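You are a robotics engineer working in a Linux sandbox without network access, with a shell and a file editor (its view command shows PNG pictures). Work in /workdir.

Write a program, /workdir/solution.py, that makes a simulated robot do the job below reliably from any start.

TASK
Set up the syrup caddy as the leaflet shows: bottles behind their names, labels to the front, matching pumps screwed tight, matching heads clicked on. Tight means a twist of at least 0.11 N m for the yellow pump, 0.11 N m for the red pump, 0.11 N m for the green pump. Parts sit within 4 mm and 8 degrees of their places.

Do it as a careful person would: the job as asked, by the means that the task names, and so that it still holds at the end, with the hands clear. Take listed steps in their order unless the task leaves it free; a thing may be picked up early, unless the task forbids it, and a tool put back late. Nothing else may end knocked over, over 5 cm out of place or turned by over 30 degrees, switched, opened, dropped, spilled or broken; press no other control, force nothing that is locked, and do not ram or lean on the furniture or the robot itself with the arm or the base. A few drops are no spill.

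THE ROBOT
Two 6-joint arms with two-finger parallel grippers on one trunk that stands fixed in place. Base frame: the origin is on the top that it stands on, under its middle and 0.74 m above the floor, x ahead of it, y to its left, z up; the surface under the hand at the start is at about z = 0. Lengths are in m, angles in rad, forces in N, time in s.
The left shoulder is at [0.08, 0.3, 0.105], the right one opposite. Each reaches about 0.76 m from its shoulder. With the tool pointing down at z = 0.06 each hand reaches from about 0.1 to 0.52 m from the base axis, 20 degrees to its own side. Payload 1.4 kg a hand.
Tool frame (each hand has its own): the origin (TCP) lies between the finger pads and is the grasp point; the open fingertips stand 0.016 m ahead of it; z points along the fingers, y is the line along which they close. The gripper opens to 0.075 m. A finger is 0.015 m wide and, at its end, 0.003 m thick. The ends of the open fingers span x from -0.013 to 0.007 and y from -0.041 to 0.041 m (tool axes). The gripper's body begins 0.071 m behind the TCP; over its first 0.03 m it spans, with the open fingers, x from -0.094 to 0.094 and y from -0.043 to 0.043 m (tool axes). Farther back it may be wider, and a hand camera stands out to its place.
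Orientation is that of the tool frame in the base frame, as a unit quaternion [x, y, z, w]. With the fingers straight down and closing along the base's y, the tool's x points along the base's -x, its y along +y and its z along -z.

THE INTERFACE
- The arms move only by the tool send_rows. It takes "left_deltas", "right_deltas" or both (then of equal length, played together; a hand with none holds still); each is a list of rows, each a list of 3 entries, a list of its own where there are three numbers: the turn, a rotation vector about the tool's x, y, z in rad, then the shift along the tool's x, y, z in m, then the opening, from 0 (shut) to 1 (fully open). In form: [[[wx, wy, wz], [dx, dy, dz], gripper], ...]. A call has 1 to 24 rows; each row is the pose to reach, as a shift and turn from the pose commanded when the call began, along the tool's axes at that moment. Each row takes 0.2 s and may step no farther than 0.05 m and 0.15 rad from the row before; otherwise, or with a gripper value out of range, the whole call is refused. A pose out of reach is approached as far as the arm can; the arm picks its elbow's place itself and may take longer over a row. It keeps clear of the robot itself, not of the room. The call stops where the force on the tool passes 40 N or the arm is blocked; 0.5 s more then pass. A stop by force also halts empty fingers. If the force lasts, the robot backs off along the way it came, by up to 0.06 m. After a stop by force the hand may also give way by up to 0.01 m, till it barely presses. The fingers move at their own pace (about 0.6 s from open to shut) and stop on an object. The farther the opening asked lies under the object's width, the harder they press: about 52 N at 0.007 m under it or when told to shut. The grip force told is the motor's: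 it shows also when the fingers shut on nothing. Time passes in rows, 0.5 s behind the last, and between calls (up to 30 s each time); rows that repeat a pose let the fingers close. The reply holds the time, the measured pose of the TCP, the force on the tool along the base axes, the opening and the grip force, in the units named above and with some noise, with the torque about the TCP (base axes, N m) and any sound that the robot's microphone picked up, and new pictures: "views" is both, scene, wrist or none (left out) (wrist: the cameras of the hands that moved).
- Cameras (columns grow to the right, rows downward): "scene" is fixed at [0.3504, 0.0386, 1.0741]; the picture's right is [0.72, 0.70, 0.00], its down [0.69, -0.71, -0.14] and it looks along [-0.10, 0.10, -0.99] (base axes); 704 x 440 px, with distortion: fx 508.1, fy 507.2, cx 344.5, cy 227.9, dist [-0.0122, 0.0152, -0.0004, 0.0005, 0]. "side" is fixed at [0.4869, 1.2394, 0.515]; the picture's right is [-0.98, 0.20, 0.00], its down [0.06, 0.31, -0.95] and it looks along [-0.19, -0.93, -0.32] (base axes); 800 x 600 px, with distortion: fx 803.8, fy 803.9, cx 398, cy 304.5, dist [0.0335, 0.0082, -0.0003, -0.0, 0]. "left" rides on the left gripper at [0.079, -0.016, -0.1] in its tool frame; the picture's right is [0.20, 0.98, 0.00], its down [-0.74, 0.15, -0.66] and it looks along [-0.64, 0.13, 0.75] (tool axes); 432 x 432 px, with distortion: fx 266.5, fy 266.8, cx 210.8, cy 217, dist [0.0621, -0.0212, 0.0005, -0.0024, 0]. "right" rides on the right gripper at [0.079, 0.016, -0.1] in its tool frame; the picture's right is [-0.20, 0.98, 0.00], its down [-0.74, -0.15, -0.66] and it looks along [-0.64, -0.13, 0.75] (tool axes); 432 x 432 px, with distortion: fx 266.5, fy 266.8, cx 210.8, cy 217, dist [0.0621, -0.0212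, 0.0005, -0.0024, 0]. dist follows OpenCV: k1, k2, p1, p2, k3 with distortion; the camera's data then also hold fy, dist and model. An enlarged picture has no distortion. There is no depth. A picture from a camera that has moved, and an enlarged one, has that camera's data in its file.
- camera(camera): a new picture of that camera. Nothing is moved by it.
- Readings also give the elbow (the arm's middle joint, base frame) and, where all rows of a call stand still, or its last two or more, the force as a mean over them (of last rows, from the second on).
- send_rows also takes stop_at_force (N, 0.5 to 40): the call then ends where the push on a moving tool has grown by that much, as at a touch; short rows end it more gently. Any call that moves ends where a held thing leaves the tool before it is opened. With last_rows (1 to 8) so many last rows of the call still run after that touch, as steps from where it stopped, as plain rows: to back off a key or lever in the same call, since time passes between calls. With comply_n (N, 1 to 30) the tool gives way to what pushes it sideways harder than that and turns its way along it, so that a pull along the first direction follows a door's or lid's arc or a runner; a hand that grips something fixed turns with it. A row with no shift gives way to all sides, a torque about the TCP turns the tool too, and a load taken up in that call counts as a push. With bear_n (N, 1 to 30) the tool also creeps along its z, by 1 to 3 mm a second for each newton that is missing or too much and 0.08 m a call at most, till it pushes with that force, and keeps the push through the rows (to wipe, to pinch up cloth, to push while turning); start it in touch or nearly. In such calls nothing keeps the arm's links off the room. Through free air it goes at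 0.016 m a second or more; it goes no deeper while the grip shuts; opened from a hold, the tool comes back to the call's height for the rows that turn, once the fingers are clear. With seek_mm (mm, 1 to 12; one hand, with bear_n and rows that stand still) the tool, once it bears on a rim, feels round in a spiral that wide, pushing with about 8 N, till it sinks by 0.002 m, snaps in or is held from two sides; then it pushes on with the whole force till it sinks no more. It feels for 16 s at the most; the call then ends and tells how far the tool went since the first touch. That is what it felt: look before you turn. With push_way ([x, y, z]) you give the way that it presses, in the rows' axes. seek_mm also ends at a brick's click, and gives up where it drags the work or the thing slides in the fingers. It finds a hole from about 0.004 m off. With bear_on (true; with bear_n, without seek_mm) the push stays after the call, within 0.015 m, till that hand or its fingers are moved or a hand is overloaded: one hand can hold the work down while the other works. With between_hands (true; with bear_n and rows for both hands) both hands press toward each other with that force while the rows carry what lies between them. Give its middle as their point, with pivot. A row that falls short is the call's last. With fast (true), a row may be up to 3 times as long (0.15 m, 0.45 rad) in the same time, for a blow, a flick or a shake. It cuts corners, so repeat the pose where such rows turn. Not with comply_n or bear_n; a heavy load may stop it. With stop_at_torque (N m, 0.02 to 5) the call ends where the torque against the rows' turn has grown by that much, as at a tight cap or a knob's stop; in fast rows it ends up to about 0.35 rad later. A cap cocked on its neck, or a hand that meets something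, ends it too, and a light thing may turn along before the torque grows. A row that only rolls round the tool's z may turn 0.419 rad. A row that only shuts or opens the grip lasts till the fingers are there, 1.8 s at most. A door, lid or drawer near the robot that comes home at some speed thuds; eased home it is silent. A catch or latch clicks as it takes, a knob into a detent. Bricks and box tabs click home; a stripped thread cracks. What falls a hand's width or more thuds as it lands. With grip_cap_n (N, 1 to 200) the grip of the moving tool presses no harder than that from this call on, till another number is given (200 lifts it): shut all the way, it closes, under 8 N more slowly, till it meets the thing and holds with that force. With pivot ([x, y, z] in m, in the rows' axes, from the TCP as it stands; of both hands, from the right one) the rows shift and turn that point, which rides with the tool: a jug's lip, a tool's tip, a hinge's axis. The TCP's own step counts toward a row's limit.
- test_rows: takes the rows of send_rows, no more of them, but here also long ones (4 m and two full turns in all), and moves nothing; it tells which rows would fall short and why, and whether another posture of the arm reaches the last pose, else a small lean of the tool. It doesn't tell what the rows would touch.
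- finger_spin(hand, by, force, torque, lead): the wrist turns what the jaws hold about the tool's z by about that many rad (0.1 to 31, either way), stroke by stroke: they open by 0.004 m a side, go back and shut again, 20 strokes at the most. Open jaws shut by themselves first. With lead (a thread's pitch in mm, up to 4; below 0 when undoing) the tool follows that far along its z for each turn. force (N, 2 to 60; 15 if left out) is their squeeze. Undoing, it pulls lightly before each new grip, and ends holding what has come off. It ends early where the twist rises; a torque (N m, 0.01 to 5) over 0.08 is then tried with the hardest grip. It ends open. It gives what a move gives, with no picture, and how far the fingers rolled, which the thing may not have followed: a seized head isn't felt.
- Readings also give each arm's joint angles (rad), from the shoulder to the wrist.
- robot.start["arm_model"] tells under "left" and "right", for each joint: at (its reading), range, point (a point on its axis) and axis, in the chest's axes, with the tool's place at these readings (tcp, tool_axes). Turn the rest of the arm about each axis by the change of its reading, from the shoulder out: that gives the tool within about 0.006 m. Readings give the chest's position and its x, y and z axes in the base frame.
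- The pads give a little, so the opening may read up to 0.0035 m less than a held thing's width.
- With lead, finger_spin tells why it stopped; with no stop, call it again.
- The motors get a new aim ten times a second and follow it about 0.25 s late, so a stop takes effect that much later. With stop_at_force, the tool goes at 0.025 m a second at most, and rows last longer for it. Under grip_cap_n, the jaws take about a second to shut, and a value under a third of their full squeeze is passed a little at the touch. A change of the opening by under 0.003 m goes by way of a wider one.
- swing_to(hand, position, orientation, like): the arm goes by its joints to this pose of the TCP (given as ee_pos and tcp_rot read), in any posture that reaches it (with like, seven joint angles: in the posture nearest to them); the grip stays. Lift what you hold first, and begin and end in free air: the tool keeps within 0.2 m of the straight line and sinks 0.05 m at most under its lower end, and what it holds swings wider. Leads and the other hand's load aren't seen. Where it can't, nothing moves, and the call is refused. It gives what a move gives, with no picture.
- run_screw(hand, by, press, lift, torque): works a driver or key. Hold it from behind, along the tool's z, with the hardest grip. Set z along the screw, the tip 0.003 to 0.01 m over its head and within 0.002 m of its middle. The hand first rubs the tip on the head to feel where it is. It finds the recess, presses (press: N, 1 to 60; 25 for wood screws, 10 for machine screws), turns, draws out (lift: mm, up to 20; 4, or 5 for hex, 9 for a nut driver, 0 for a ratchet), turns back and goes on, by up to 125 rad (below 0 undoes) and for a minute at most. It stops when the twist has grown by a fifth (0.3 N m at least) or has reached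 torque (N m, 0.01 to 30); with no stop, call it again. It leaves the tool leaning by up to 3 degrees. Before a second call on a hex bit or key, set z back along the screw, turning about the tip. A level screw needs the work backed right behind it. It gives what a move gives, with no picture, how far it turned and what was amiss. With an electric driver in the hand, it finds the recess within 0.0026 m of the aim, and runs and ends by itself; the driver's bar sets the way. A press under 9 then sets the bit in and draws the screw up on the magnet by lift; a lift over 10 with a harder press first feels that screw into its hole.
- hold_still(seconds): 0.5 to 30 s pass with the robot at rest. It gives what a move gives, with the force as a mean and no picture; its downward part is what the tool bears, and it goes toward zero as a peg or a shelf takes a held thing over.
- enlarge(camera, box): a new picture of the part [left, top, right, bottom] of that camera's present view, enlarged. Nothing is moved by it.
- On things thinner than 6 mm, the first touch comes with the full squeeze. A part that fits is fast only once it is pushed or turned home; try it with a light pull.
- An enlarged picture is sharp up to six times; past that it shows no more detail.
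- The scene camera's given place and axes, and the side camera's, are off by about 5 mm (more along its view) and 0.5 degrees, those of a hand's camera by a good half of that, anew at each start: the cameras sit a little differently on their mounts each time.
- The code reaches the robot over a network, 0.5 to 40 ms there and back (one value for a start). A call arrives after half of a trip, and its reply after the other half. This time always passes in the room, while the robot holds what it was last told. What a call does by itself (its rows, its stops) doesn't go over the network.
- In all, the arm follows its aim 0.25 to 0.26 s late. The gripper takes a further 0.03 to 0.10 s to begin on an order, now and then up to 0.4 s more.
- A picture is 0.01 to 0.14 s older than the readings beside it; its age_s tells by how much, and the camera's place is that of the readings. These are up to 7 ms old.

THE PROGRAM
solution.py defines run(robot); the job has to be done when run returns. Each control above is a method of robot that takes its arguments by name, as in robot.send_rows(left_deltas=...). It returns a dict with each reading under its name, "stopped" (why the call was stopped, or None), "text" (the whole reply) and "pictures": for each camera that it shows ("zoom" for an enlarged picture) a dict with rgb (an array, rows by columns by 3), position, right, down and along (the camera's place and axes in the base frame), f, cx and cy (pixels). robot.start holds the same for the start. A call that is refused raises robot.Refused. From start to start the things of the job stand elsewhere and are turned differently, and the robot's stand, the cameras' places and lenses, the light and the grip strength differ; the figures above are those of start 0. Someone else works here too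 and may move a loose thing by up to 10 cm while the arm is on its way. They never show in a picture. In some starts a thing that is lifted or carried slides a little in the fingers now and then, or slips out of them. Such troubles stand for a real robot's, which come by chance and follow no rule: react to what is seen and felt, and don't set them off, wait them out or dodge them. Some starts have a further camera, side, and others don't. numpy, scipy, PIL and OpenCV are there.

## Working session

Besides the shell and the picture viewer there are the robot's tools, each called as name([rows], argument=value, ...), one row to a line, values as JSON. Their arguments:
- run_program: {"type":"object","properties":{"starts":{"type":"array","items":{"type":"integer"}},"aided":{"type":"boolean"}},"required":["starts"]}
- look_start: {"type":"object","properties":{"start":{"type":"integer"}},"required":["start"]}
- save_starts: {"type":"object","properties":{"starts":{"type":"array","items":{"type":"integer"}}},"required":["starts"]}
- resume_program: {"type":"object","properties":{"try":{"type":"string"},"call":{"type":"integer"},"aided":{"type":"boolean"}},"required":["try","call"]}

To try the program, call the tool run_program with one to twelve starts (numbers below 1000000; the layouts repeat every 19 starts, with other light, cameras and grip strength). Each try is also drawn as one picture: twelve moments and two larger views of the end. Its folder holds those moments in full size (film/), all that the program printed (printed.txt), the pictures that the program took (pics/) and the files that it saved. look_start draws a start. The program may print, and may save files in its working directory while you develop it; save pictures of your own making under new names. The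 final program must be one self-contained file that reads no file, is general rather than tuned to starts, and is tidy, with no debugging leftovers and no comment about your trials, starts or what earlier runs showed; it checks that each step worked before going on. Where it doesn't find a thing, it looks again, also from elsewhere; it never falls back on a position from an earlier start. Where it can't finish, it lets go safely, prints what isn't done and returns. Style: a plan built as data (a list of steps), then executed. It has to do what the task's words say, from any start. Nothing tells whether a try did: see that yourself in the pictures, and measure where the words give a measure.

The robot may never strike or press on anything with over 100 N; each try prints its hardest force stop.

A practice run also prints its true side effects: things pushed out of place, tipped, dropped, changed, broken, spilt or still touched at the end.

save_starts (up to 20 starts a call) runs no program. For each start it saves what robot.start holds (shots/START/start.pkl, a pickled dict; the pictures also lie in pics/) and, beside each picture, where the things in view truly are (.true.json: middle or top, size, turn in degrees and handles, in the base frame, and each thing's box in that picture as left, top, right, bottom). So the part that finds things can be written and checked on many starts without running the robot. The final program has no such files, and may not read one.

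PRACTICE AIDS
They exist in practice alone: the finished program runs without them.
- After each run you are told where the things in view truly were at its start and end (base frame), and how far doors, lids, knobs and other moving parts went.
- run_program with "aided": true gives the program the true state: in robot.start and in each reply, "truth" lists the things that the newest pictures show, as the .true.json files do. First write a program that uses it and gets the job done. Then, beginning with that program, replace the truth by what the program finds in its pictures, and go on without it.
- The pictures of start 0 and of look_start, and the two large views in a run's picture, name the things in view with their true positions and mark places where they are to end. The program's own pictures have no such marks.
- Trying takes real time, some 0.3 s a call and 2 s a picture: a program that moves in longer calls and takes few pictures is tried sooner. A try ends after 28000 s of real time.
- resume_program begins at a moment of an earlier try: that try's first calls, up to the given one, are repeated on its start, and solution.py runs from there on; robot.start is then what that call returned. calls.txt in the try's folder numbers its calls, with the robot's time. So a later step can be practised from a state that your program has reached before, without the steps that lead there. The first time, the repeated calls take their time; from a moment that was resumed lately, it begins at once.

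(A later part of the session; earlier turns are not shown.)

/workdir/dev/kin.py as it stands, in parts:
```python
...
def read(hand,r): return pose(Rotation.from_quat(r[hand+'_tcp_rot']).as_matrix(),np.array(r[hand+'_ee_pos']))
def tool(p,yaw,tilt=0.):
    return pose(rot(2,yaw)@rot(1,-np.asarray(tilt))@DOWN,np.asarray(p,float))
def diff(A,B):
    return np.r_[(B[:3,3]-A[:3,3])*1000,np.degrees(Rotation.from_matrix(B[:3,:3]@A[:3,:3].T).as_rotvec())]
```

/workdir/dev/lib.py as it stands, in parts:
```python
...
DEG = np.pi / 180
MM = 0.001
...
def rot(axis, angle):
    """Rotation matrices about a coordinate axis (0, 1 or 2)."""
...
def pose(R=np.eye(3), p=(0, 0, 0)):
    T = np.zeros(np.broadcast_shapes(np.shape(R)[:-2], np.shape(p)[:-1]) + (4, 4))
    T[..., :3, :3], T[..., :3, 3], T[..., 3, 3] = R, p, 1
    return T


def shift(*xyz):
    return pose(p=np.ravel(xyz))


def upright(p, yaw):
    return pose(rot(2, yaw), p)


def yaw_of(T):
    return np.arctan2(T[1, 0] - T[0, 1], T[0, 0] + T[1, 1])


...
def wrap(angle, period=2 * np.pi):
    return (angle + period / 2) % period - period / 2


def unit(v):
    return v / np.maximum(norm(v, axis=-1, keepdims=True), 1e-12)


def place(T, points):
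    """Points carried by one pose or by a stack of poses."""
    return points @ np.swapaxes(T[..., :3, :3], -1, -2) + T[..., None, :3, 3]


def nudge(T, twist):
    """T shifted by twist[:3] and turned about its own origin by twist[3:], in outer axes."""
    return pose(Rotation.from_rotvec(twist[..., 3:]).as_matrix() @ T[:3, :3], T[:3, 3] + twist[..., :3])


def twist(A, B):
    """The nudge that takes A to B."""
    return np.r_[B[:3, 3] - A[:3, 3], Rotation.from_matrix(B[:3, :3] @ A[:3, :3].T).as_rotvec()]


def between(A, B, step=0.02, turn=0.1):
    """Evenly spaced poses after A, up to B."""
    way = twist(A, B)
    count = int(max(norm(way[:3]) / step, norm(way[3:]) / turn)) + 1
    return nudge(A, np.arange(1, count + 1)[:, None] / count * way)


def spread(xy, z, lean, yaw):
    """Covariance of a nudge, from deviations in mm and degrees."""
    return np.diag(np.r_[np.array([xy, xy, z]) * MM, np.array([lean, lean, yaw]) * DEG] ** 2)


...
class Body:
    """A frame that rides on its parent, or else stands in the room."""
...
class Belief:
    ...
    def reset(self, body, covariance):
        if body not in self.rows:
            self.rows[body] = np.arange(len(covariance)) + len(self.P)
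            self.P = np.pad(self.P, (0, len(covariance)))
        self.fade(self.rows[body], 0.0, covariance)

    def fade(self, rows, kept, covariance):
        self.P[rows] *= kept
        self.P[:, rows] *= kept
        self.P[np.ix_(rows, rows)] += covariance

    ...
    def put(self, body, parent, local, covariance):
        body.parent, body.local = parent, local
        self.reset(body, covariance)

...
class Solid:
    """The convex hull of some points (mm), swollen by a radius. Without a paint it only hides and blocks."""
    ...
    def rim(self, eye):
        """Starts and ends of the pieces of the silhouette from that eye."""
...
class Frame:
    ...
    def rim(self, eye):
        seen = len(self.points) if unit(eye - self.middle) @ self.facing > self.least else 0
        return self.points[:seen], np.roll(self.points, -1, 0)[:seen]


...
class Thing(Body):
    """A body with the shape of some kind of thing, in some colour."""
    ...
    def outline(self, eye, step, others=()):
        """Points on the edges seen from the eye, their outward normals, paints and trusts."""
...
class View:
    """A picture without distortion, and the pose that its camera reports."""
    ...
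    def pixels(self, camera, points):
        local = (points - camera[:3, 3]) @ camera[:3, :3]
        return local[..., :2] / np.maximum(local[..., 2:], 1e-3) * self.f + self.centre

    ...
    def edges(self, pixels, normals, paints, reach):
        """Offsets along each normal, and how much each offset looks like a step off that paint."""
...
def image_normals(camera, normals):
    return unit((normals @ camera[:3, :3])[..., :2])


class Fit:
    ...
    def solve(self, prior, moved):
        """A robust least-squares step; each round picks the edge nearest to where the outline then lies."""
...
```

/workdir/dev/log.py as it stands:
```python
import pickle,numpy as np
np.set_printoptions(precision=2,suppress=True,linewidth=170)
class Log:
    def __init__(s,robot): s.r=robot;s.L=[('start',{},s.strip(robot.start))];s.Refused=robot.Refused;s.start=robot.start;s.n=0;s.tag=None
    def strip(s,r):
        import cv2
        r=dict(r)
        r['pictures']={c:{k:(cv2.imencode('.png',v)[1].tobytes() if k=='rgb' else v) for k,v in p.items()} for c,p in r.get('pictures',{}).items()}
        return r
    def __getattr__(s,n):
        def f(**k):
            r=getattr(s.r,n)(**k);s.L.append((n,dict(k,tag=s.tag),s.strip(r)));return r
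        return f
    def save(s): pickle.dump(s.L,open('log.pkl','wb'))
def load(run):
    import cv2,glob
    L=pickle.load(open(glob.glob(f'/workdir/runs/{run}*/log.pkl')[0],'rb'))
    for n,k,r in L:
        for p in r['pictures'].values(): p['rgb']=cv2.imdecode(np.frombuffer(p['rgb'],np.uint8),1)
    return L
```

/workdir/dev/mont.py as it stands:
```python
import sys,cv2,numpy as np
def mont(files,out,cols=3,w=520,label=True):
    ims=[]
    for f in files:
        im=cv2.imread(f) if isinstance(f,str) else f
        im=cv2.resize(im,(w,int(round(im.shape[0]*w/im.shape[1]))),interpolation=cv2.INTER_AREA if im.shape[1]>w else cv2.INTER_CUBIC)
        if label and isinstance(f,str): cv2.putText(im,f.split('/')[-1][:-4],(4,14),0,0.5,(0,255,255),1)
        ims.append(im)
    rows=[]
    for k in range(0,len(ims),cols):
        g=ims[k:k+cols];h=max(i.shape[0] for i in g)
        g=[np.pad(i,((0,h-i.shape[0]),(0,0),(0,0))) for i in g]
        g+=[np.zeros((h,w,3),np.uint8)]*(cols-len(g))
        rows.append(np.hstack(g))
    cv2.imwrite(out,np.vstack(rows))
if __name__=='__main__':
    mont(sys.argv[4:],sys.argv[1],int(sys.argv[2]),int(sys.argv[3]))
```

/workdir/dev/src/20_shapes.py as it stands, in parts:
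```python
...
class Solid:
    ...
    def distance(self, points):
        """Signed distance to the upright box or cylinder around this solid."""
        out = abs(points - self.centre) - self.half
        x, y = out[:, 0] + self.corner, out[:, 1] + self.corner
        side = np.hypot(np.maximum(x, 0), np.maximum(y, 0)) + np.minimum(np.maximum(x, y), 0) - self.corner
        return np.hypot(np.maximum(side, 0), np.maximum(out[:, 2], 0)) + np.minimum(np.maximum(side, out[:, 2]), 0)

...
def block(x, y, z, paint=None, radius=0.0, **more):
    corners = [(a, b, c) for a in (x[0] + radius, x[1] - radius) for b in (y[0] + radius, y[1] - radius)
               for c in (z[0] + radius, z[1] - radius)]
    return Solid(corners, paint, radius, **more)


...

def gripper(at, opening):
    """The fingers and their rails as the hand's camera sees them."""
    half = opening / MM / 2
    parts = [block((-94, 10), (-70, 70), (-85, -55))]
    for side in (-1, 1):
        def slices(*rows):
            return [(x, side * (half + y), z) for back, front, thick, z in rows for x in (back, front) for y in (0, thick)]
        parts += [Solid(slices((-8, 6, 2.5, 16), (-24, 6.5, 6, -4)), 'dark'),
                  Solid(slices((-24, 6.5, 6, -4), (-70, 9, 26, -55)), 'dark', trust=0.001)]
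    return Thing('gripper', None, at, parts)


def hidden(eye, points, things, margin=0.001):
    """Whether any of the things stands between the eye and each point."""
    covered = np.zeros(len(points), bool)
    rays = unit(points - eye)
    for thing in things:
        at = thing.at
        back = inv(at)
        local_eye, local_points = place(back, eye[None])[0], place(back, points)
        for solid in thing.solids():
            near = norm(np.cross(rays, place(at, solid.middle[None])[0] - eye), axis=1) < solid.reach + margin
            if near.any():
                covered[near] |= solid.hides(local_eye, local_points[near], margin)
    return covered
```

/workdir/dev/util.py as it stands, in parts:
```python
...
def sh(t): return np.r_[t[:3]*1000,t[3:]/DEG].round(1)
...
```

View /workdir/dev/m.png

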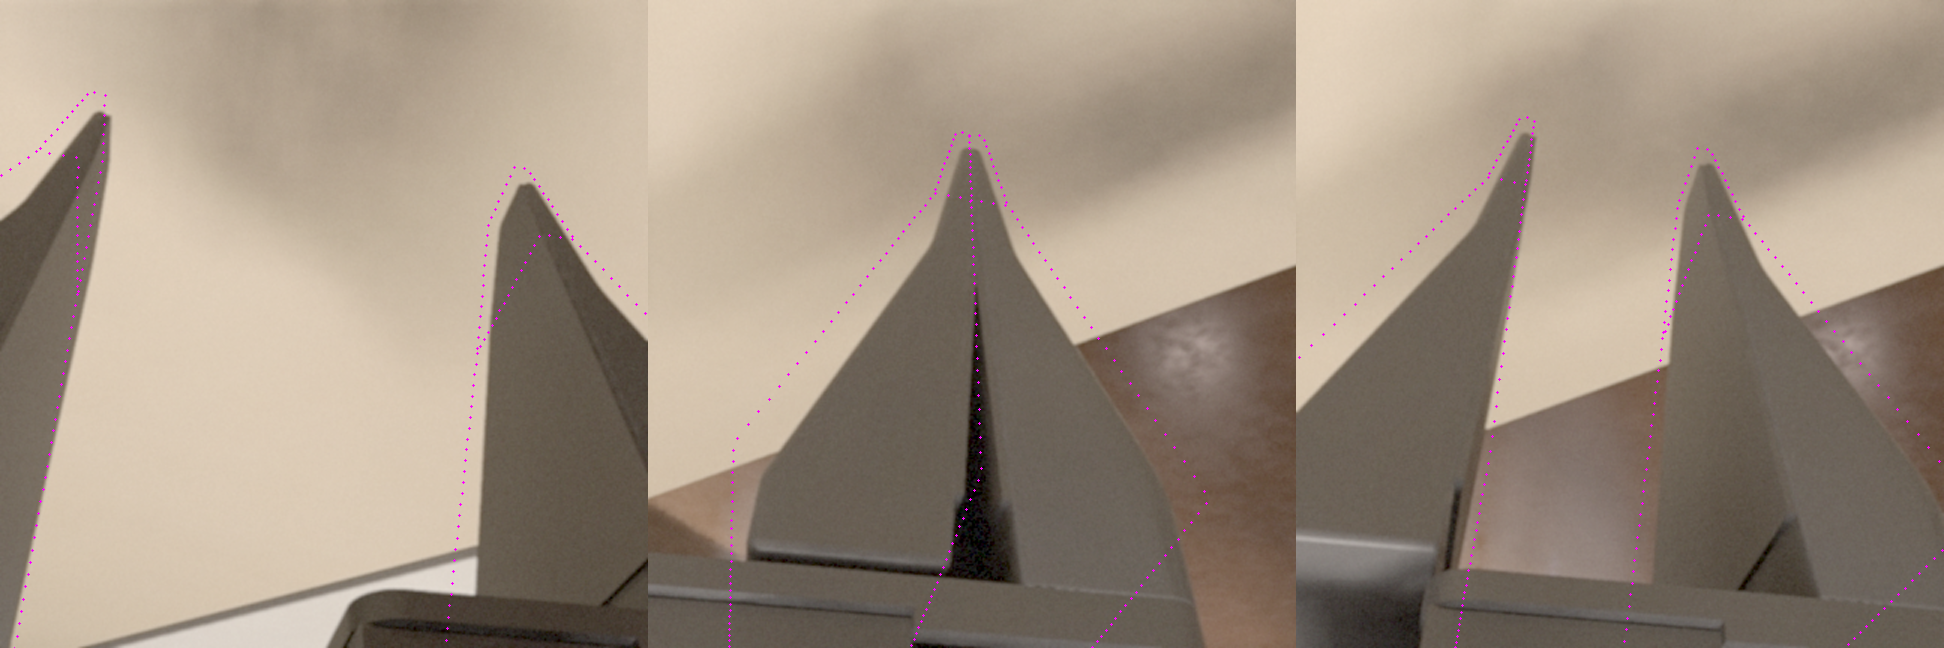

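```bash
cd /workdir; cat > dev/t.py <<'E'
import sys,pickle;sys.path.insert(0,'dev')
from util import *
L=load('008_start12');ims=[]
for i in(5,9,13):
    v=L[i][2]['pictures']['zoom']['rgb']
    ims.append((255*(v[:,:,::-1]/255)**0.5).astype(np.uint8))
mont(ims,'dev/m.png',3,660)
E
python3 dev/t.py
```

```text
(no output)
```

View /workdir/dev/m.png

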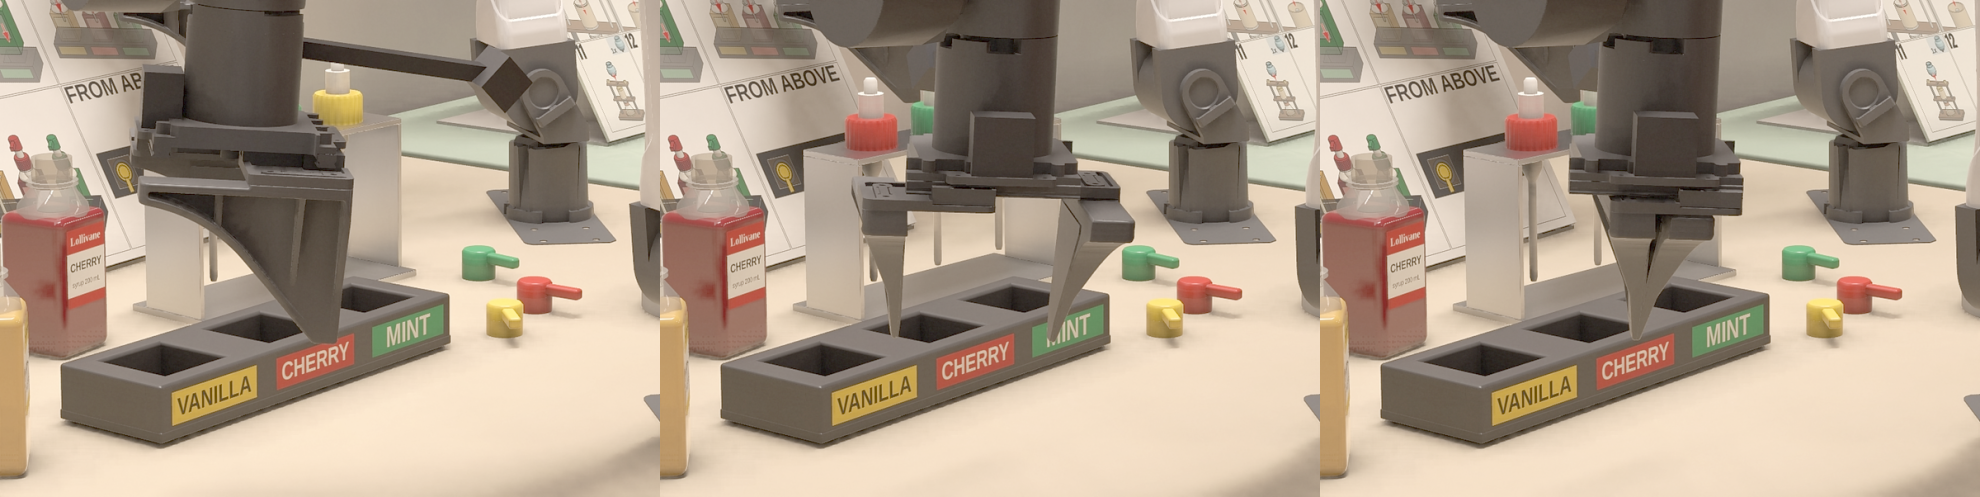

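```bash
cd /workdir; cat > dev/t.py <<'E'
import sys,pickle;sys.path.insert(0,'dev')
from util import *
np.set_printoptions(precision=2,suppress=True,linewidth=170)
L=load('008_start12');data=[]
rel=lambda T,v:inv(T)@v.told
data.append([(View(L[i+3][2]['pictures']['zoom']),L[i][2]['left_opening']) for i in(3,11,15)]);M=[rel(read('left',L[3][2]),data[0][0][0])]
for s in range(38):
    st=pickle.load(open(f'shots/{s}/start.pkl','rb'))
    for h in('left','right'):
        v=View(st['pictures'][h]);data.append([(v,st[h+'_opening'])]);M.append(rel(read(h,st),v))
print('told mounts sd',sh(np.std([twist(M[1],m) for m in M[1::2]],0)*10)/10, M[1].round(4),M[2].round(4),sep='\n')
# b0 f0 t0 | b1 f1 tb1 y1 | rib: tf0 tf1 | y0
x=np.array([-5.,5,1.5,-38,7,3,0.5,2,13,0]);x0=x.copy()
def grip(x,opening):
    half=opening/MM/2;parts=[]
    for s in(-1,1):
        blade=[(x[0],x[9],16),(x[0],x[2],16),(x[1],x[9],16),(x[1],x[2],16),(x[3],x[6],-25),(x[3],x[5],-25),(x[4],x[6],-25),(x[4],x[5],-25)]
        rib=[(x[1],x[9],16),(x[1],x[7],16),(x[1]-2,x[7],16),(x[4],x[6],-25),(x[4],x[8],-25),(x[4]-2,x[8],-25)]
        parts+=[Solid([(a,s*(half+b),c) for a,b,c in P],'dark') for P in(blade,rib)]
    return Thing('gripper',None,np.eye(4),parts)
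def sd(g,v,cam,U):
    out=[]
    for p in g.parts:
        a,b=p.rim(cam[:3,3]);a=v.pixels(cam,a);b=v.pixels(cam,b);n=unit((b-a)[:,::-1]*[1,-1]);n*=np.sign(((a-a.mean(0))*n).sum(1))[:,None]
        out.append((np.einsum('nkc,kc->nk',U[:,None]-a,n)).max(1))
    return np.min(out,0)
E_=np.zeros((len(data),6));S=np.r_[[.002]*3,[.3*DEG]*3]
for it,reach in enumerate((10,7,5,3,3,2,2,2)):
    A=np.eye(10)/4;b=-(x-x0)/4;loc=[];allr=[]
    for k,D in enumerate(data):
        cam=nudge(M[k],E_[k]);J=[];R=[];W=[]
        for v,o in D:
            g=grip(x,o);P,N,pa,_,_=g.outline(cam[:3,3],0.0015 if k else 0.0005)
            keep=P[:,2]>-0.02;P,N,pa=P[keep],N[keep],pa[keep]
            u=v.pixels(cam,P);n=image_normals(cam,N);sc=v.f/266;off,like,st=v.edges(u,n,pa,reach*sc)
            pick=np.arange(len(u)),(like*st**.5/(1+(off/(reach*sc*.5))**2)).argmax(1);U=u+off[pick][:,None]*n
            r=sd(g,v,cam,U);j=[(sd(grip(x+e*.05,o),v,cam,U)-r)/.05 for e in np.eye(10)]+[(sd(g,v,nudge(M[k],E_[k]+e*S*.02),U)-r)/.02 for e in np.eye(6)]
            J.append(np.array(j).T);R.append(r);W.append(like[pick]*(like[pick]>.4)/(1+(r/(reach*sc*.25))**2)**2/.5**2/4)
        J,R,W=np.vstack(J),np.concatenate(R),np.concatenate(W);allr.append(np.median(abs(R)))
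        H=(J.T*W)@J;gr=-(J.T*W)@R;H[10:,10:]+=np.eye(6);gr[10:]-=E_[k]/S
        Hi=inv(H[10:,10:]);A+=H[:10,:10]-H[:10,10:]@Hi@H[10:,:10];b+=gr[:10]-H[:10,10:]@Hi@gr[10:];loc.append((Hi,gr[10:],H[10:,:10]))
    dx=np.linalg.solve(A,b);x+=dx
    for k,(Hi,g,B) in enumerate(loc): E_[k]+=Hi@(g-B@dx)*S
    print(x,'res',np.median(allr).round(2),allr[0].round(2))
print('mean L',sh(E_[1::2].mean(0)),'R',sh(E_[2::2].mean(0)),'sd',sh(E_.std(0)))
ims=[]
for v,o in data[0]:
    cam=nudge(M[0],E_[0]);im=cv2.resize((255*(v.rgb[:,:,::-1]/255)**0.5).astype(np.uint8),None,fx=1.5,fy=1.5,interpolation=cv2.INTER_CUBIC)
    for p in v.pixels(cam,grip(x,o).outline(cam[:3,3],0.001)[0]): cv2.circle(im,tuple((p*1.5+.25).round().astype(int)),1,(255,0,255),-1)
    ims.append(im[80:450])
mont(ims,'dev/m.png',3,648)
E
time python3 dev/t.py
```

```text
told mounts sd
[0.57 0.79 0.2  0.07 0.07 0.05]
[[ 0.2  -0.74 -0.64  0.08]
 [ 0.98  0.15  0.13 -0.02]
 [ 0.   -0.66  0.75 -0.1 ]
 [ 0.    0.    0.    1.  ]]
[[-0.2  -0.74 -0.64  0.08]
 [ 0.98 -0.15 -0.13  0.02]
 [-0.   -0.66  0.75 -0.1 ]
 [ 0.    0.    0.    1.  ]]
[ -6.41   4.91   0.05 -40.23   9.07   1.01   1.09   2.63   8.66   0.43] res 2.96 5.91
[ -6.05   5.79   0.02 -39.8    8.72   0.89   1.     2.56   8.67   0.19] res 1.04 2.98
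[ -5.62   6.48  -0.15 -40.38   8.44   0.96   0.9    2.34   8.93  -0.23] res 0.47 1.51
[ -5.56   6.61  -0.44 -40.35   8.33   0.9    1.02   2.45   9.06  -0.15] res 0.35 1.07
[ -5.82   6.54  -0.15 -39.93   8.16   1.03   0.97   2.58   9.14  -0.16] res 0.49 1.15
[ -5.9    6.49  -0.37 -40.     7.95   1.01   1.07   2.69   9.23   0.07] res 0.28 0.72
[ -6.09   6.47  -0.11 -39.7    7.89   1.13   1.07   2.8    9.29   0.07] res 0.4 0.9
[ -6.33   6.25  -0.03 -40.12   7.56   1.04   1.18   2.84   9.35   0.03] res 0.28 0.62
mean L [ 0.5  0.   0.6  0.   0.  -0. ] R [-0.1 -0.1  0.  -0.  -0.  -0. ] sd [1.6 1.  2.4 0.1 0.1 0.1]
real	0m13.218s
user	0m13.102s
sys	0m0.411s
```

View /workdir/dev/m.png

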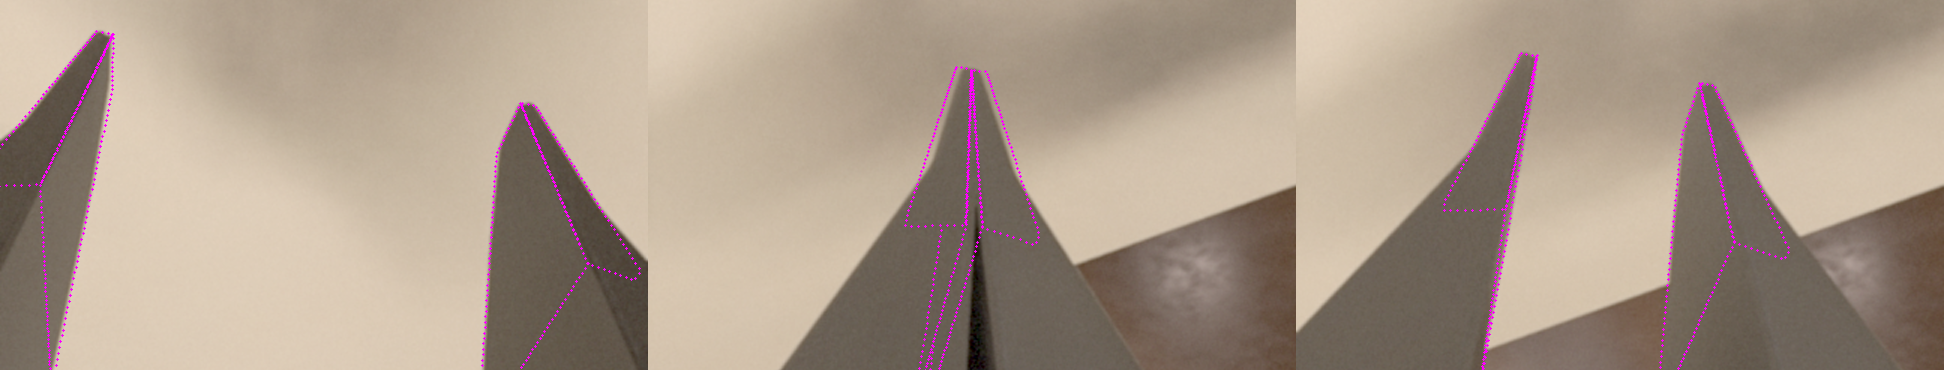

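```bash
cd /workdir; python3 - <<'E'
s=open('dev/t.py').read()
s=s.replace("for P in(blade,rib)]","for P in(blade+rib,)]").replace("for i in(3,11,15)","for i in(3,15)").replace("np.array([-5.,5,1.5,-38,7,3,0.5,2,13,0])","np.array([-6.2,6.3,2,-40,7.6,3,1,2.6,9.3,0])").replace("(10,7,5,3,3,2,2,2)","(10,7,5,3,3,2,2,2,2,2,2,2)").replace("P[:,2]>-0.02","P[:,2]>-0.018").replace("mont(ims,'dev/m.png',3,648)","mont(ims,'dev/m.png',2,648)")
open('dev/t.py','w').write(s)
E
python3 dev/t.py | tail -4
```

```text
[ -6.19   5.93   2.   -40.36   6.4    3.     0.93   2.81   9.96   0.05] res 0.16 0.27
[ -6.2    5.93   2.   -40.37   6.41   3.     0.94   2.81   9.95   0.05] res 0.16 0.27
[ -6.21   5.95   2.   -40.35   6.43   3.     0.95   2.81   9.95   0.05] res 0.16 0.28
mean L [ 0.5 -0.2  0.6  0.   0.   0. ] R [-0.2  0.1  0.   0.  -0.  -0. ] sd [2.  1.5 2.3 0.1 0.1 0.1]
```

View /workdir/dev/m.png

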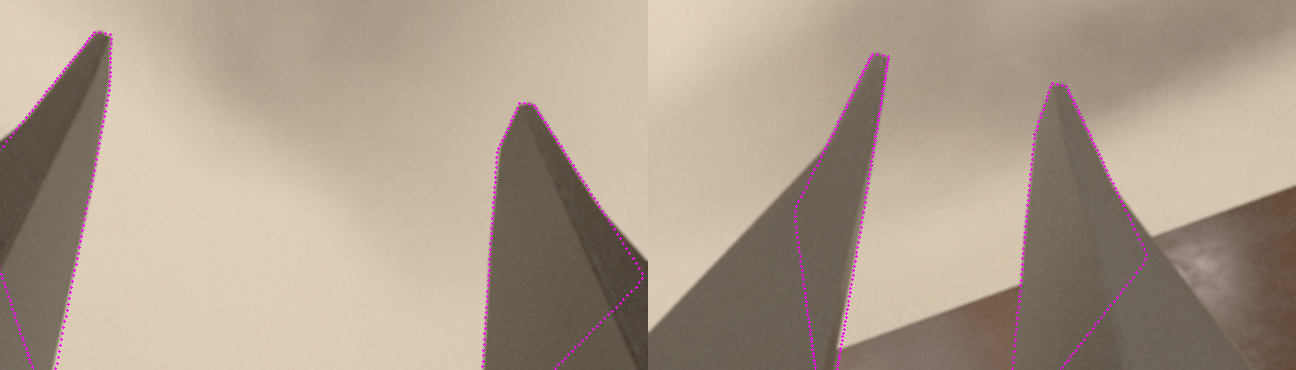

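```bash
cd /workdir; python3 - <<'E'
p='/workdir/dev/src/20_shapes.py';s=open(p).read()
a=s.index('def gripper(');b=s.index('def hidden(')
s=s[:a]+'''def fingers(opening):
    """The fingers and their rails as the hand's camera sees them."""
    tip = [(-6.2, 0, 16), (-6.2, 2, 16), (6, 0, 16), (6, 2.8, 16), (-40.3, 1, -25), (-40.3, 3, -25), (6.4, 1, -25),
           (6.4, 10, -25), (4.4, 10, -25)]
    root = [(-34, 1, -18), (-34, 5, -18), (6.4, 1, -18), (6.4, 9, -18), (-70, 2, -55), (-70, 12, -55), (9, 2, -55),
            (9, 24, -55)]
    parts = [block((-94, 12), (-70, 70), (-85, -53))]
    for side in (-1, 1):
        tip_at, root_at = ((np.array(points) + [0, opening / MM / 2, 0]) * [1, side, 1] for points in (tip, root))
        parts += [Solid(tip_at, 'dark', foot=-16), Solid(root_at)]
    return parts


'''+s[b:]
open(p,'w').write(s)
E
cat > dev/src/40_arm.py <<'E'


# ---------------------------------------------------------------- the arms

SHOULDERS = {'left': (0.06, 0.3, 0.105), 'right': (0.06, -0.3, 0.105)}
JOINT_AXES = (2, 1, 1, 1, 0, 2)
JOINT_PLACES = ((0, 0, 0), (0.02, 0, 0), (0, 0, 0.264), (0.245, 0, 0.06), (0, 0, -0.074), (0, 0, 0))
JOINT_ZEROS = np.array([0, 0, 90, 90, 0, 0]) * DEG
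LOWEST = np.array([-2.58, -1.535, 0.035, -1.535, -1.535, -2.059])
HIGHEST = np.array([2.58, 2.059, 3.054, 1.535, 1.535, 2.059])
TOOL = pose(np.diag([-1.0, 1.0, -1.0]), (-0.044, 0, -0.1663))
FULL_OPENING = 0.075
STICKING = np.array([0.25, 0.55, 0.55, 0.33, 0.4, 0.3]) * DEG
JOINT_OFFSETS = np.array([0.6, 0.8, 0.8, 3.0, 3.0, 3.5]) * DEG
JOINT_PLAY = np.array([0.15, 0.15, 0.15, 0.25, 0.25, 0.25]) * DEG


def link_frames(shoulder, q):
    """The frames of the six links and of the tool, for one posture or many."""
    frames = [shoulder]
    for joint, (axis, at) in enumerate(zip(JOINT_AXES, JOINT_PLACES)):
        frames.append(frames[-1] @ pose(rot(axis, q[..., joint] - JOINT_ZEROS[joint]), at))
    return frames[1:] + [frames[-1] @ TOOL]


def solve_joints(shoulder, tool):
    """The posture with the elbow up that puts the tool there; not a number where it is too far."""
    wrist = inv(shoulder) @ tool @ inv(TOOL)
    x, y, z = np.moveaxis(wrist[..., :3, 3], -1, 0)
    heading = np.arctan2(y, x)
    R = rot(2, -heading) @ wrist[..., :3, :3]
    pitch = np.arctan2(R[..., 0, 2], R[..., 2, 2])
    out, up = np.hypot(x, y) - 0.02 + 0.074 * np.sin(pitch), z + 0.074 * np.cos(pitch)
    upper, fore = 0.264, np.hypot(0.245, 0.06)
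    cosine = (out ** 2 + up ** 2 - upper ** 2 - fore ** 2) / (2 * upper * fore)
    bend = np.where(abs(cosine) < 0.97, np.arccos(np.clip(cosine, -1, 1)), np.nan)
    lift = np.arctan2(out, up) - np.arctan2(fore * np.sin(bend), upper + fore * np.cos(bend))
    elbow = bend + np.arctan2(0.06, 0.245)
    return np.stack([heading, lift, elbow, pitch + np.pi - lift - elbow, np.arcsin(np.clip(-R[..., 1, 2], -1, 1)),
                     np.arctan2(R[..., 1, 0], R[..., 1, 1])], -1)


def slack(q):
    """How far a posture keeps from the joints' ends."""
    return np.nan_to_num(np.minimum(q - LOWEST, HIGHEST - q).min(-1), nan=-1.0)


def tool_pose(p, yaw, tilt):
    """Fingers down, closing level and across the heading yaw, and tilted forward along it."""
    return pose(rot(2, yaw) @ rot(1, -np.asarray(tilt)) @ TOOL[:3, :3], p)


class Trouble(Exception):
    """A step can't go on as planned."""


class Arm(Body):
    """One arm. As a body it is the true tool frame: the joint readings plus the errors learnt from pictures."""

    def __init__(self, robot, hand, belief):
        self.robot, self.hand, self.belief = robot, hand, belief
        self.home, self.side = shift(SHOULDERS[hand]), 1 if hand == 'left' else -1
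        self.parent, self.errors, self.q = Body(self.home), np.zeros(12), None
        self.way, self.droop, self.held, self.asked, self.gap = np.zeros(6), np.zeros(6), None, FULL_OPENING, None
        self.camera, self.fingers = Body(), Thing('fingers', parts=[])
        belief.reset(self.parent, spread(6, 4, 0.5, 0.3))
        belief.reset(self, np.diag(np.r_[JOINT_OFFSETS, JOINT_PLAY] ** 2))
        self.read(robot.start)
        self.aim = self.nominal(self.q)
        belief.put(self.camera, self, inv(self.aim) @ View(robot.start['pictures'][hand]).told, spread(2.5, 2.5, 0.35, 0.35))
        belief.put(self.fingers, self, np.eye(4), spread(0.2, 0.2, 0.3, 0.3))

    def frames(self, q):
        return link_frames(self.parent.at, q + self.errors[:6] + self.errors[6:])

    def joints(self, tool):
        return solve_joints(self.parent.at, tool) - self.errors[:6] - self.errors[6:]

    def nominal(self, q):
        return link_frames(self.home, q)[-1]

    def jacobian(self, q):
        *links, tool = self.frames(q)
        axes = np.array([frame[:3, axis] for frame, axis in zip(links, JOINT_AXES)])
        return np.c_[np.cross(axes, [tool[:3, 3] - frame[:3, 3] for frame in links]), axes].T

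    def effect(self):
        return np.tile(self.jacobian(self.q), 2)

    def correct(self, error):
        self.errors = self.errors + error
        self.local = link_frames(np.eye(4), self.q + self.errors[:6] + self.errors[6:])[-1]

    def links(self):
        frames = self.frames(self.q)
        return [Thing(kind, local=frames[k]) for kind, k in (('upper arm', 1), ('forearm', 2), ('wrist', 3), ('hand', 6))]

    def read(self, reply):
        """Take over the readings of a reply."""
        a = reply[f'{self.hand}_joint angles']
        q = np.array([-self.side * a[0], a[1], a[3], a[4], self.side * (a[5] - np.pi / 2), self.side * a[6]])
        finer = solve_joints(self.home, pose(self.nominal(q)[:3, :3], reply[f'{self.hand}_ee_pos']))
        q = finer if abs(finer - q).max() < 0.02 else q
        if self.q is not None:
            kept = np.exp(-norm(q - self.q) / 0.8)
            self.errors[6:] *= kept
            self.belief.fade(self.belief.rows[self][6:], kept, np.diag((1 - kept ** 2) * JOINT_PLAY ** 2))
        self.q, self.reply = q, reply
        self.correct(0)
        if reply[f'{self.hand}_opening'] != self.gap:
            self.gap = reply[f'{self.hand}_opening']
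            self.fingers.parts = fingers(self.gap)

    def send(self, aims, **options):
        """One call with these motor poses as its rows."""
        steps = inv(self.aim) @ aims
        rows = [[Rotation.from_matrix(step[:3, :3]).as_rotvec().tolist(), step[:3, 3].tolist(),
                 float(np.clip(self.asked / FULL_OPENING, 0, 1))] for step in steps]
        self.read(self.robot.send_rows(**{f'{self.hand}_deltas': rows}, **options))
        self.aim = aims[-1]
        return self.reply

    def call(self, name, **options):
        """One of the robot's own moves; afterwards the aim has to be set anew."""
        self.read(getattr(self.robot, name)(hand=self.hand, **options))
        return self.reply

    def rest(self):
        """Set the aim to where the hand is, after a call that has left it unknown."""
        self.aim = self.nominal(np.clip(self.q + self.droop, LOWEST + 0.01, HIGHEST - 0.01))
        self.call('swing_to', position=self.aim[:3, 3].tolist(),
                  orientation=Rotation.from_matrix(self.aim[:3, :3]).as_quat().tolist())
        self.way = np.zeros(6)

    def grip(self, opening, **options):
        self.asked = opening
        return self.send(self.aim[None], **options)

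    def pace(self, path, step):
        """Postures along a path, a row's length apart, with a gentle start and end."""
        tools = self.nominal(path)
        turns = Rotation.from_matrix(tools[1:, :3, :3] @ np.swapaxes(tools[:-1, :3, :3], 1, 2)).magnitude()
        lengths = np.maximum(norm(np.diff(tools[:, :3, 3], axis=0), axis=1) / step, turns / min(0.11, 6 * step))
        passed = np.r_[0, np.cumsum(np.maximum(lengths, abs(np.diff(path, axis=0)).max(1) / 0.16) + 1e-9)]
        count = int(passed[-1] + 2) if passed[-1] > 0.5 else 1
        speeds = np.minimum(1, np.minimum(np.arange(count) + 0.7, count - np.arange(count) - 0.3) / 1.2)
        marks = np.cumsum(speeds) / speeds.sum() * passed[-1]
        return np.stack([np.interp(marks, passed, path[:, joint]) for joint in range(6)], -1)

    def follow(self, path, step=0.03, free=True, **options):
        """Move through these postures, leading each joint by its sag and by its friction."""
        corners = np.vstack([self.q, path])
        path = np.vstack([corners[:1]] + [np.linspace(a, b, int(abs(b - a).max() / 0.03) + 2)[1:]
                                          for a, b in zip(corners, corners[1:])])
        before, aims = self.q, [self.aim]
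        for q in self.pace(path, step):
            self.way, before = np.where(abs(q - before) > 0.0004, np.sign(q - before), self.way), q
            command = np.clip(q + self.droop + self.way * STICKING, LOWEST + 0.002, HIGHEST - 0.002)
            aims.extend(between(aims[-1], self.nominal(command), 0.048, 0.145))
        aims = np.array(aims[1:] + aims[-1:])
        for part in np.array_split(aims, (len(aims) + 23) // 24):
            if self.send(part, **options)['stopped']:
                return self.reply
        if free:
            self.droop = np.clip(command - self.q - self.way * STICKING, -0.06, 0.06)
        return self.reply

    def settle(self, goal, within=0.0006, body=None):
        """Creep up on a pose of the tool, or of what it holds."""
        body = body or self
        for _ in range(4):
            miss = twist(body.at, goal)
            if max(norm(miss[:3]), 0.05 * norm(miss[3:])) < within:
                break
            self.follow(self.joints(goal @ inv(body.at) @ self.at)[None])
E
cat > dev/src/50_paths.py <<'E'


# ---------------------------------------------------------------- keeping clear, and finding paths

def beads(*lines):
    """Spheres (x, y, z, radius; mm) strung along lines, each given by its two ends and their number."""
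    return np.vstack([np.linspace(a, b, count) for a, b, count in lines]) * MM


FINGER_BEADS = beads(((5, 1.5, 14.5, 1.5), (2, 5, -22, 5), 6), ((-5, 1.5, 14.5, 1.5), (-35, 4, -22, 4), 6),
                     ((-1, 8, -32, 8), (-4, 13, -48, 13), 2), ((-42, 5, -32, 6), (-84, 10, -54, 9), 4),
                     ((-14, 4, -8, 4), (-32, 11, -46, 11), 3))
LINK_BEADS = {
    1: beads(((0, 0, 0.0, 46), (0, 0, 264, 46), 5)),
    2: beads(((40, 0, 60, 42), (245, 0, 60, 42), 5)),
    3: beads(((0, 0, 0, 42), (0, 0, -74, 38), 3), ((40, 0, -74, 36), (72, 0, -74, 37), 2)),
    6: beads(*[((x, -48, -71, 16), (x, 48, -71, 16), 5) for x in (-80, -55, -30, -4)],
             ((-44, 0, -112, 33), (-44, 0, -140, 33), 2), ((-80, 0, -100, 20), (-80, 0, -110, 20), 1),
             ((0, 0, -122, 14), (60, 0, -110, 20), 4)),
}
CAMERA_BEAD = beads(((0, 0, -8, 24), (0, 0, -8, 24), 1))
LOAD_BEADS = {
    'bottle': beads(*[((x, y, 8, 8), (x, y, 83, 8), 6) for x in (-17.5, 0, 17.5) for y in (-17.5, 0, 17.5) if x or y],
                    ((0, 0, 108, 17), (0, 0, 108, 17), 1)),
    'pump': beads(((0, 0, -89, 3), (0, 0, -26, 3), 10), ((0, 0, -15, 8), (0, 0, -7, 8), 2),
                  *[((x, y, 6, 6), (x, y, 14, 6), 2) for x, y in ((-11, 0), (11, 0), (0, -11), (0, 11))]),
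    'head': beads(((0, 0, 11, 11), (0, 0, 11, 11), 1), ((0, -16, 16, 4), (0, -32, 16, 4), 3)),
}
FAR = 0.05


class Room:
    """What one arm, with its opening and its load, has to keep clear of."""

    def __init__(self, arm, things, opening, load=None, hold=None, floor=0.0):
        self.arm, self.floor = arm, floor
        self.things = [(inv(thing.at), thing.solids()) for thing in things]
        jaw = FINGER_BEADS + [0, opening / 2, 0, 0]
        hand = [LINK_BEADS[6], jaw, jaw * [1, -1, 1, 1], self.carried(arm.camera.local, CAMERA_BEAD)]
        if load is not None:
            hand.append(self.carried(hold, LOAD_BEADS[load.kind]))
        self.beads = {**LINK_BEADS, 6: np.vstack(hand)}
        self.radii = np.concatenate([spheres[:, 3] for spheres in self.beads.values()])

    @staticmethod
    def carried(at, spheres):
        return np.c_[place(at, spheres[:, :3]), spheres[:, 3]]

    def clearance(self, q):
        """The least gap, up to FAR, in each of these postures; below zero also where the joints can't do it."""
        gaps, able = np.full(len(q), -1.0), slack(q) > 0
        if not able.any():
            return gaps
        frames = self.arm.frames(q[able])
        centres = np.concatenate([place(frames[k], spheres[:, :3]) for k, spheres in self.beads.items()], 1)
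        points, radii = centres.reshape(-1, 3), np.tile(self.radii, len(centres))
        free = points[:, 2] - radii - self.floor
        for back, solids in self.things:
            local = place(back, points)
            for solid in solids:
                near = np.flatnonzero((abs(local - solid.centre) < solid.half + 0.046 + FAR).all(1))
                if len(near):
                    free[near] = np.minimum(free[near], solid.distance(local[near]) - radii[near])
        hand = len(self.beads[6])
        own = place(inv(frames[1]), centres[:, -hand:])
        own[..., 2] -= np.clip(own[..., 2], 0, 0.264)
        base = centres[:, -hand:] - self.arm.home[:3, 3]
        base[..., 2] = np.maximum(base[..., 2], 0)
        body = np.minimum(norm(own, axis=-1), norm(base, axis=-1)) - self.radii[-hand:] - 0.05
        gaps[able] = np.minimum(np.minimum(free.reshape(len(centres), -1).min(1), body.min(1)), FAR)
        return gaps


def find_path(room, start, goal, postures, bounds, scale, margin, rounds=400):
    """Postures along a clear way between two points of some space, or None.

    postures turns points into joint angles; scale turns their differences into metres, roughly.
    """
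    ends = np.array([start, goal])
    given = np.maximum(room.clearance(postures(ends)), -0.02) - 0.001
    random = np.random.default_rng(0)

    def line(a, b):
        return np.linspace(a, b, int(norm((b - a) * scale) / 0.008) + 2)

    def clear(a, b):
        """The part of the line from a toward b that is clear."""
        points = line(a, b)
        needed = np.minimum((given + 0.3 * np.maximum(norm((points[:, None] - ends) * scale, axis=-1) - 0.01, 0)).min(1), margin)
        for first in range(0, len(points), 24):
            bad = np.flatnonzero(room.clearance(postures(points[first:first + 24])) < needed[first:first + 24])
            if len(bad):
                return points[:first + bad[0]], False
        return points, True

    def grow(tree, toward):
        nearest = min(tree, key=lambda branch: norm((branch[-1] - toward) * scale))
        points, whole = clear(nearest[-1], toward)
        if len(points) > 2 or whole:
            tree.append(nearest + [points[-1] if whole else points[int(0.8 * (len(points) - 1))]])
        return whole

    trees = [[start]], [[goal]]
    met = grow(trees[0], goal) and grow(trees[1], goal)
    for turn in range(rounds):
        if met:
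            break
        mine, other = trees[turn % 2], trees[1 - turn % 2]
        count, wild = len(mine), random.uniform(*bounds)
        grow(mine, ends[turn % 2] + (wild - ends[turn % 2]) * random.choice([0.15, 0.4, 1, 1]))
        met = len(mine) > count and grow(other, mine[-1][-1])
    if not met:
        return None
    way = trees[0][-1] + trees[1][-1][-2::-1]
    for _ in range(40 * (len(way) > 3)):
        points = np.vstack([line(a, b)[:-1] for a, b in zip(way, way[1:])] + [goal])
        legs = np.concatenate([np.full(len(line(a, b)) - 1, k) for k, (a, b) in enumerate(zip(way, way[1:]))] + [[len(way) - 2]])
        i, j = np.sort(random.integers(0, len(points), 2))
        if legs[i] < legs[j] and clear(points[i], points[j])[1]:
            way = way[:legs[i] + 1] + [points[i], points[j]] + way[legs[j] + 1:]
    return postures(np.vstack([line(a, b) for a, b in zip(way, way[1:])]))


def joint_path(room, start, goal, margin):
    """A way for the empty hand."""
    low, high = np.minimum(start, goal), np.maximum(start, goal)
    bounds = (np.minimum(low, [low[0] - 0.4, -0.9, 0.7, 0.2, -0.3, low[5] - 0.5]),
              np.maximum(high, [high[0] + 0.4, 0.6, 1.9, 1.5, 0.3, high[5] + 0.5]))
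    return find_path(room, start, goal, lambda q: q, bounds, np.array([0.35, 0.35, 0.35, 0.25, 0.17, 0.12]), margin)


def carry_path(room, hold, start, goal, margin, rounds=400):
    """A way for a thing that stays upright in the hand; its points are heading, reach, height and twist."""
    arm, foot = room.arm, room.arm.home[:3, 3] * [1, 1, 0]

    def postures(points):
        heading, reach, height, turn = points.T
        spots = foot + np.c_[reach * np.cos(heading), reach * np.sin(heading), height]
        return arm.joints(upright(spots, heading + turn - yaw_of(hold @ TOOL) + facing) @ inv(hold))

    def point(at):
        x, y, z = at[:3, 3] - foot
        return np.array([np.arctan2(y, x), np.hypot(x, y), z, wrap(yaw_of(at) + across - np.arctan2(y, x))])

    across = np.arctan2(-hold[1, 0], hold[1, 1])
    facing = yaw_of(hold @ TOOL) - across
    ends = np.array([point(start), point(goal)])
    low, high = ends.min(0), ends.max(0)
    bounds = [low[0] - 0.4, 0.14, low[2], -2.0], [high[0] + 0.4, high[1] + 0.06, high[2] + 0.1, 2.0]
    return find_path(room, *ends, postures, bounds, np.array([0.35, 1, 1, 0.12]), margin, rounds)
E
python3 - <<'E'
p='/workdir/dev/src/50_paths.py';s=open(p).read()
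s=s.replace("heading + turn - yaw_of(hold @ TOOL) + facing)","heading + turn - across)").replace("    facing = yaw_of(hold @ TOOL) - across\n","")
open(p,'w').write(s)
E
```

```text
(no output)
```

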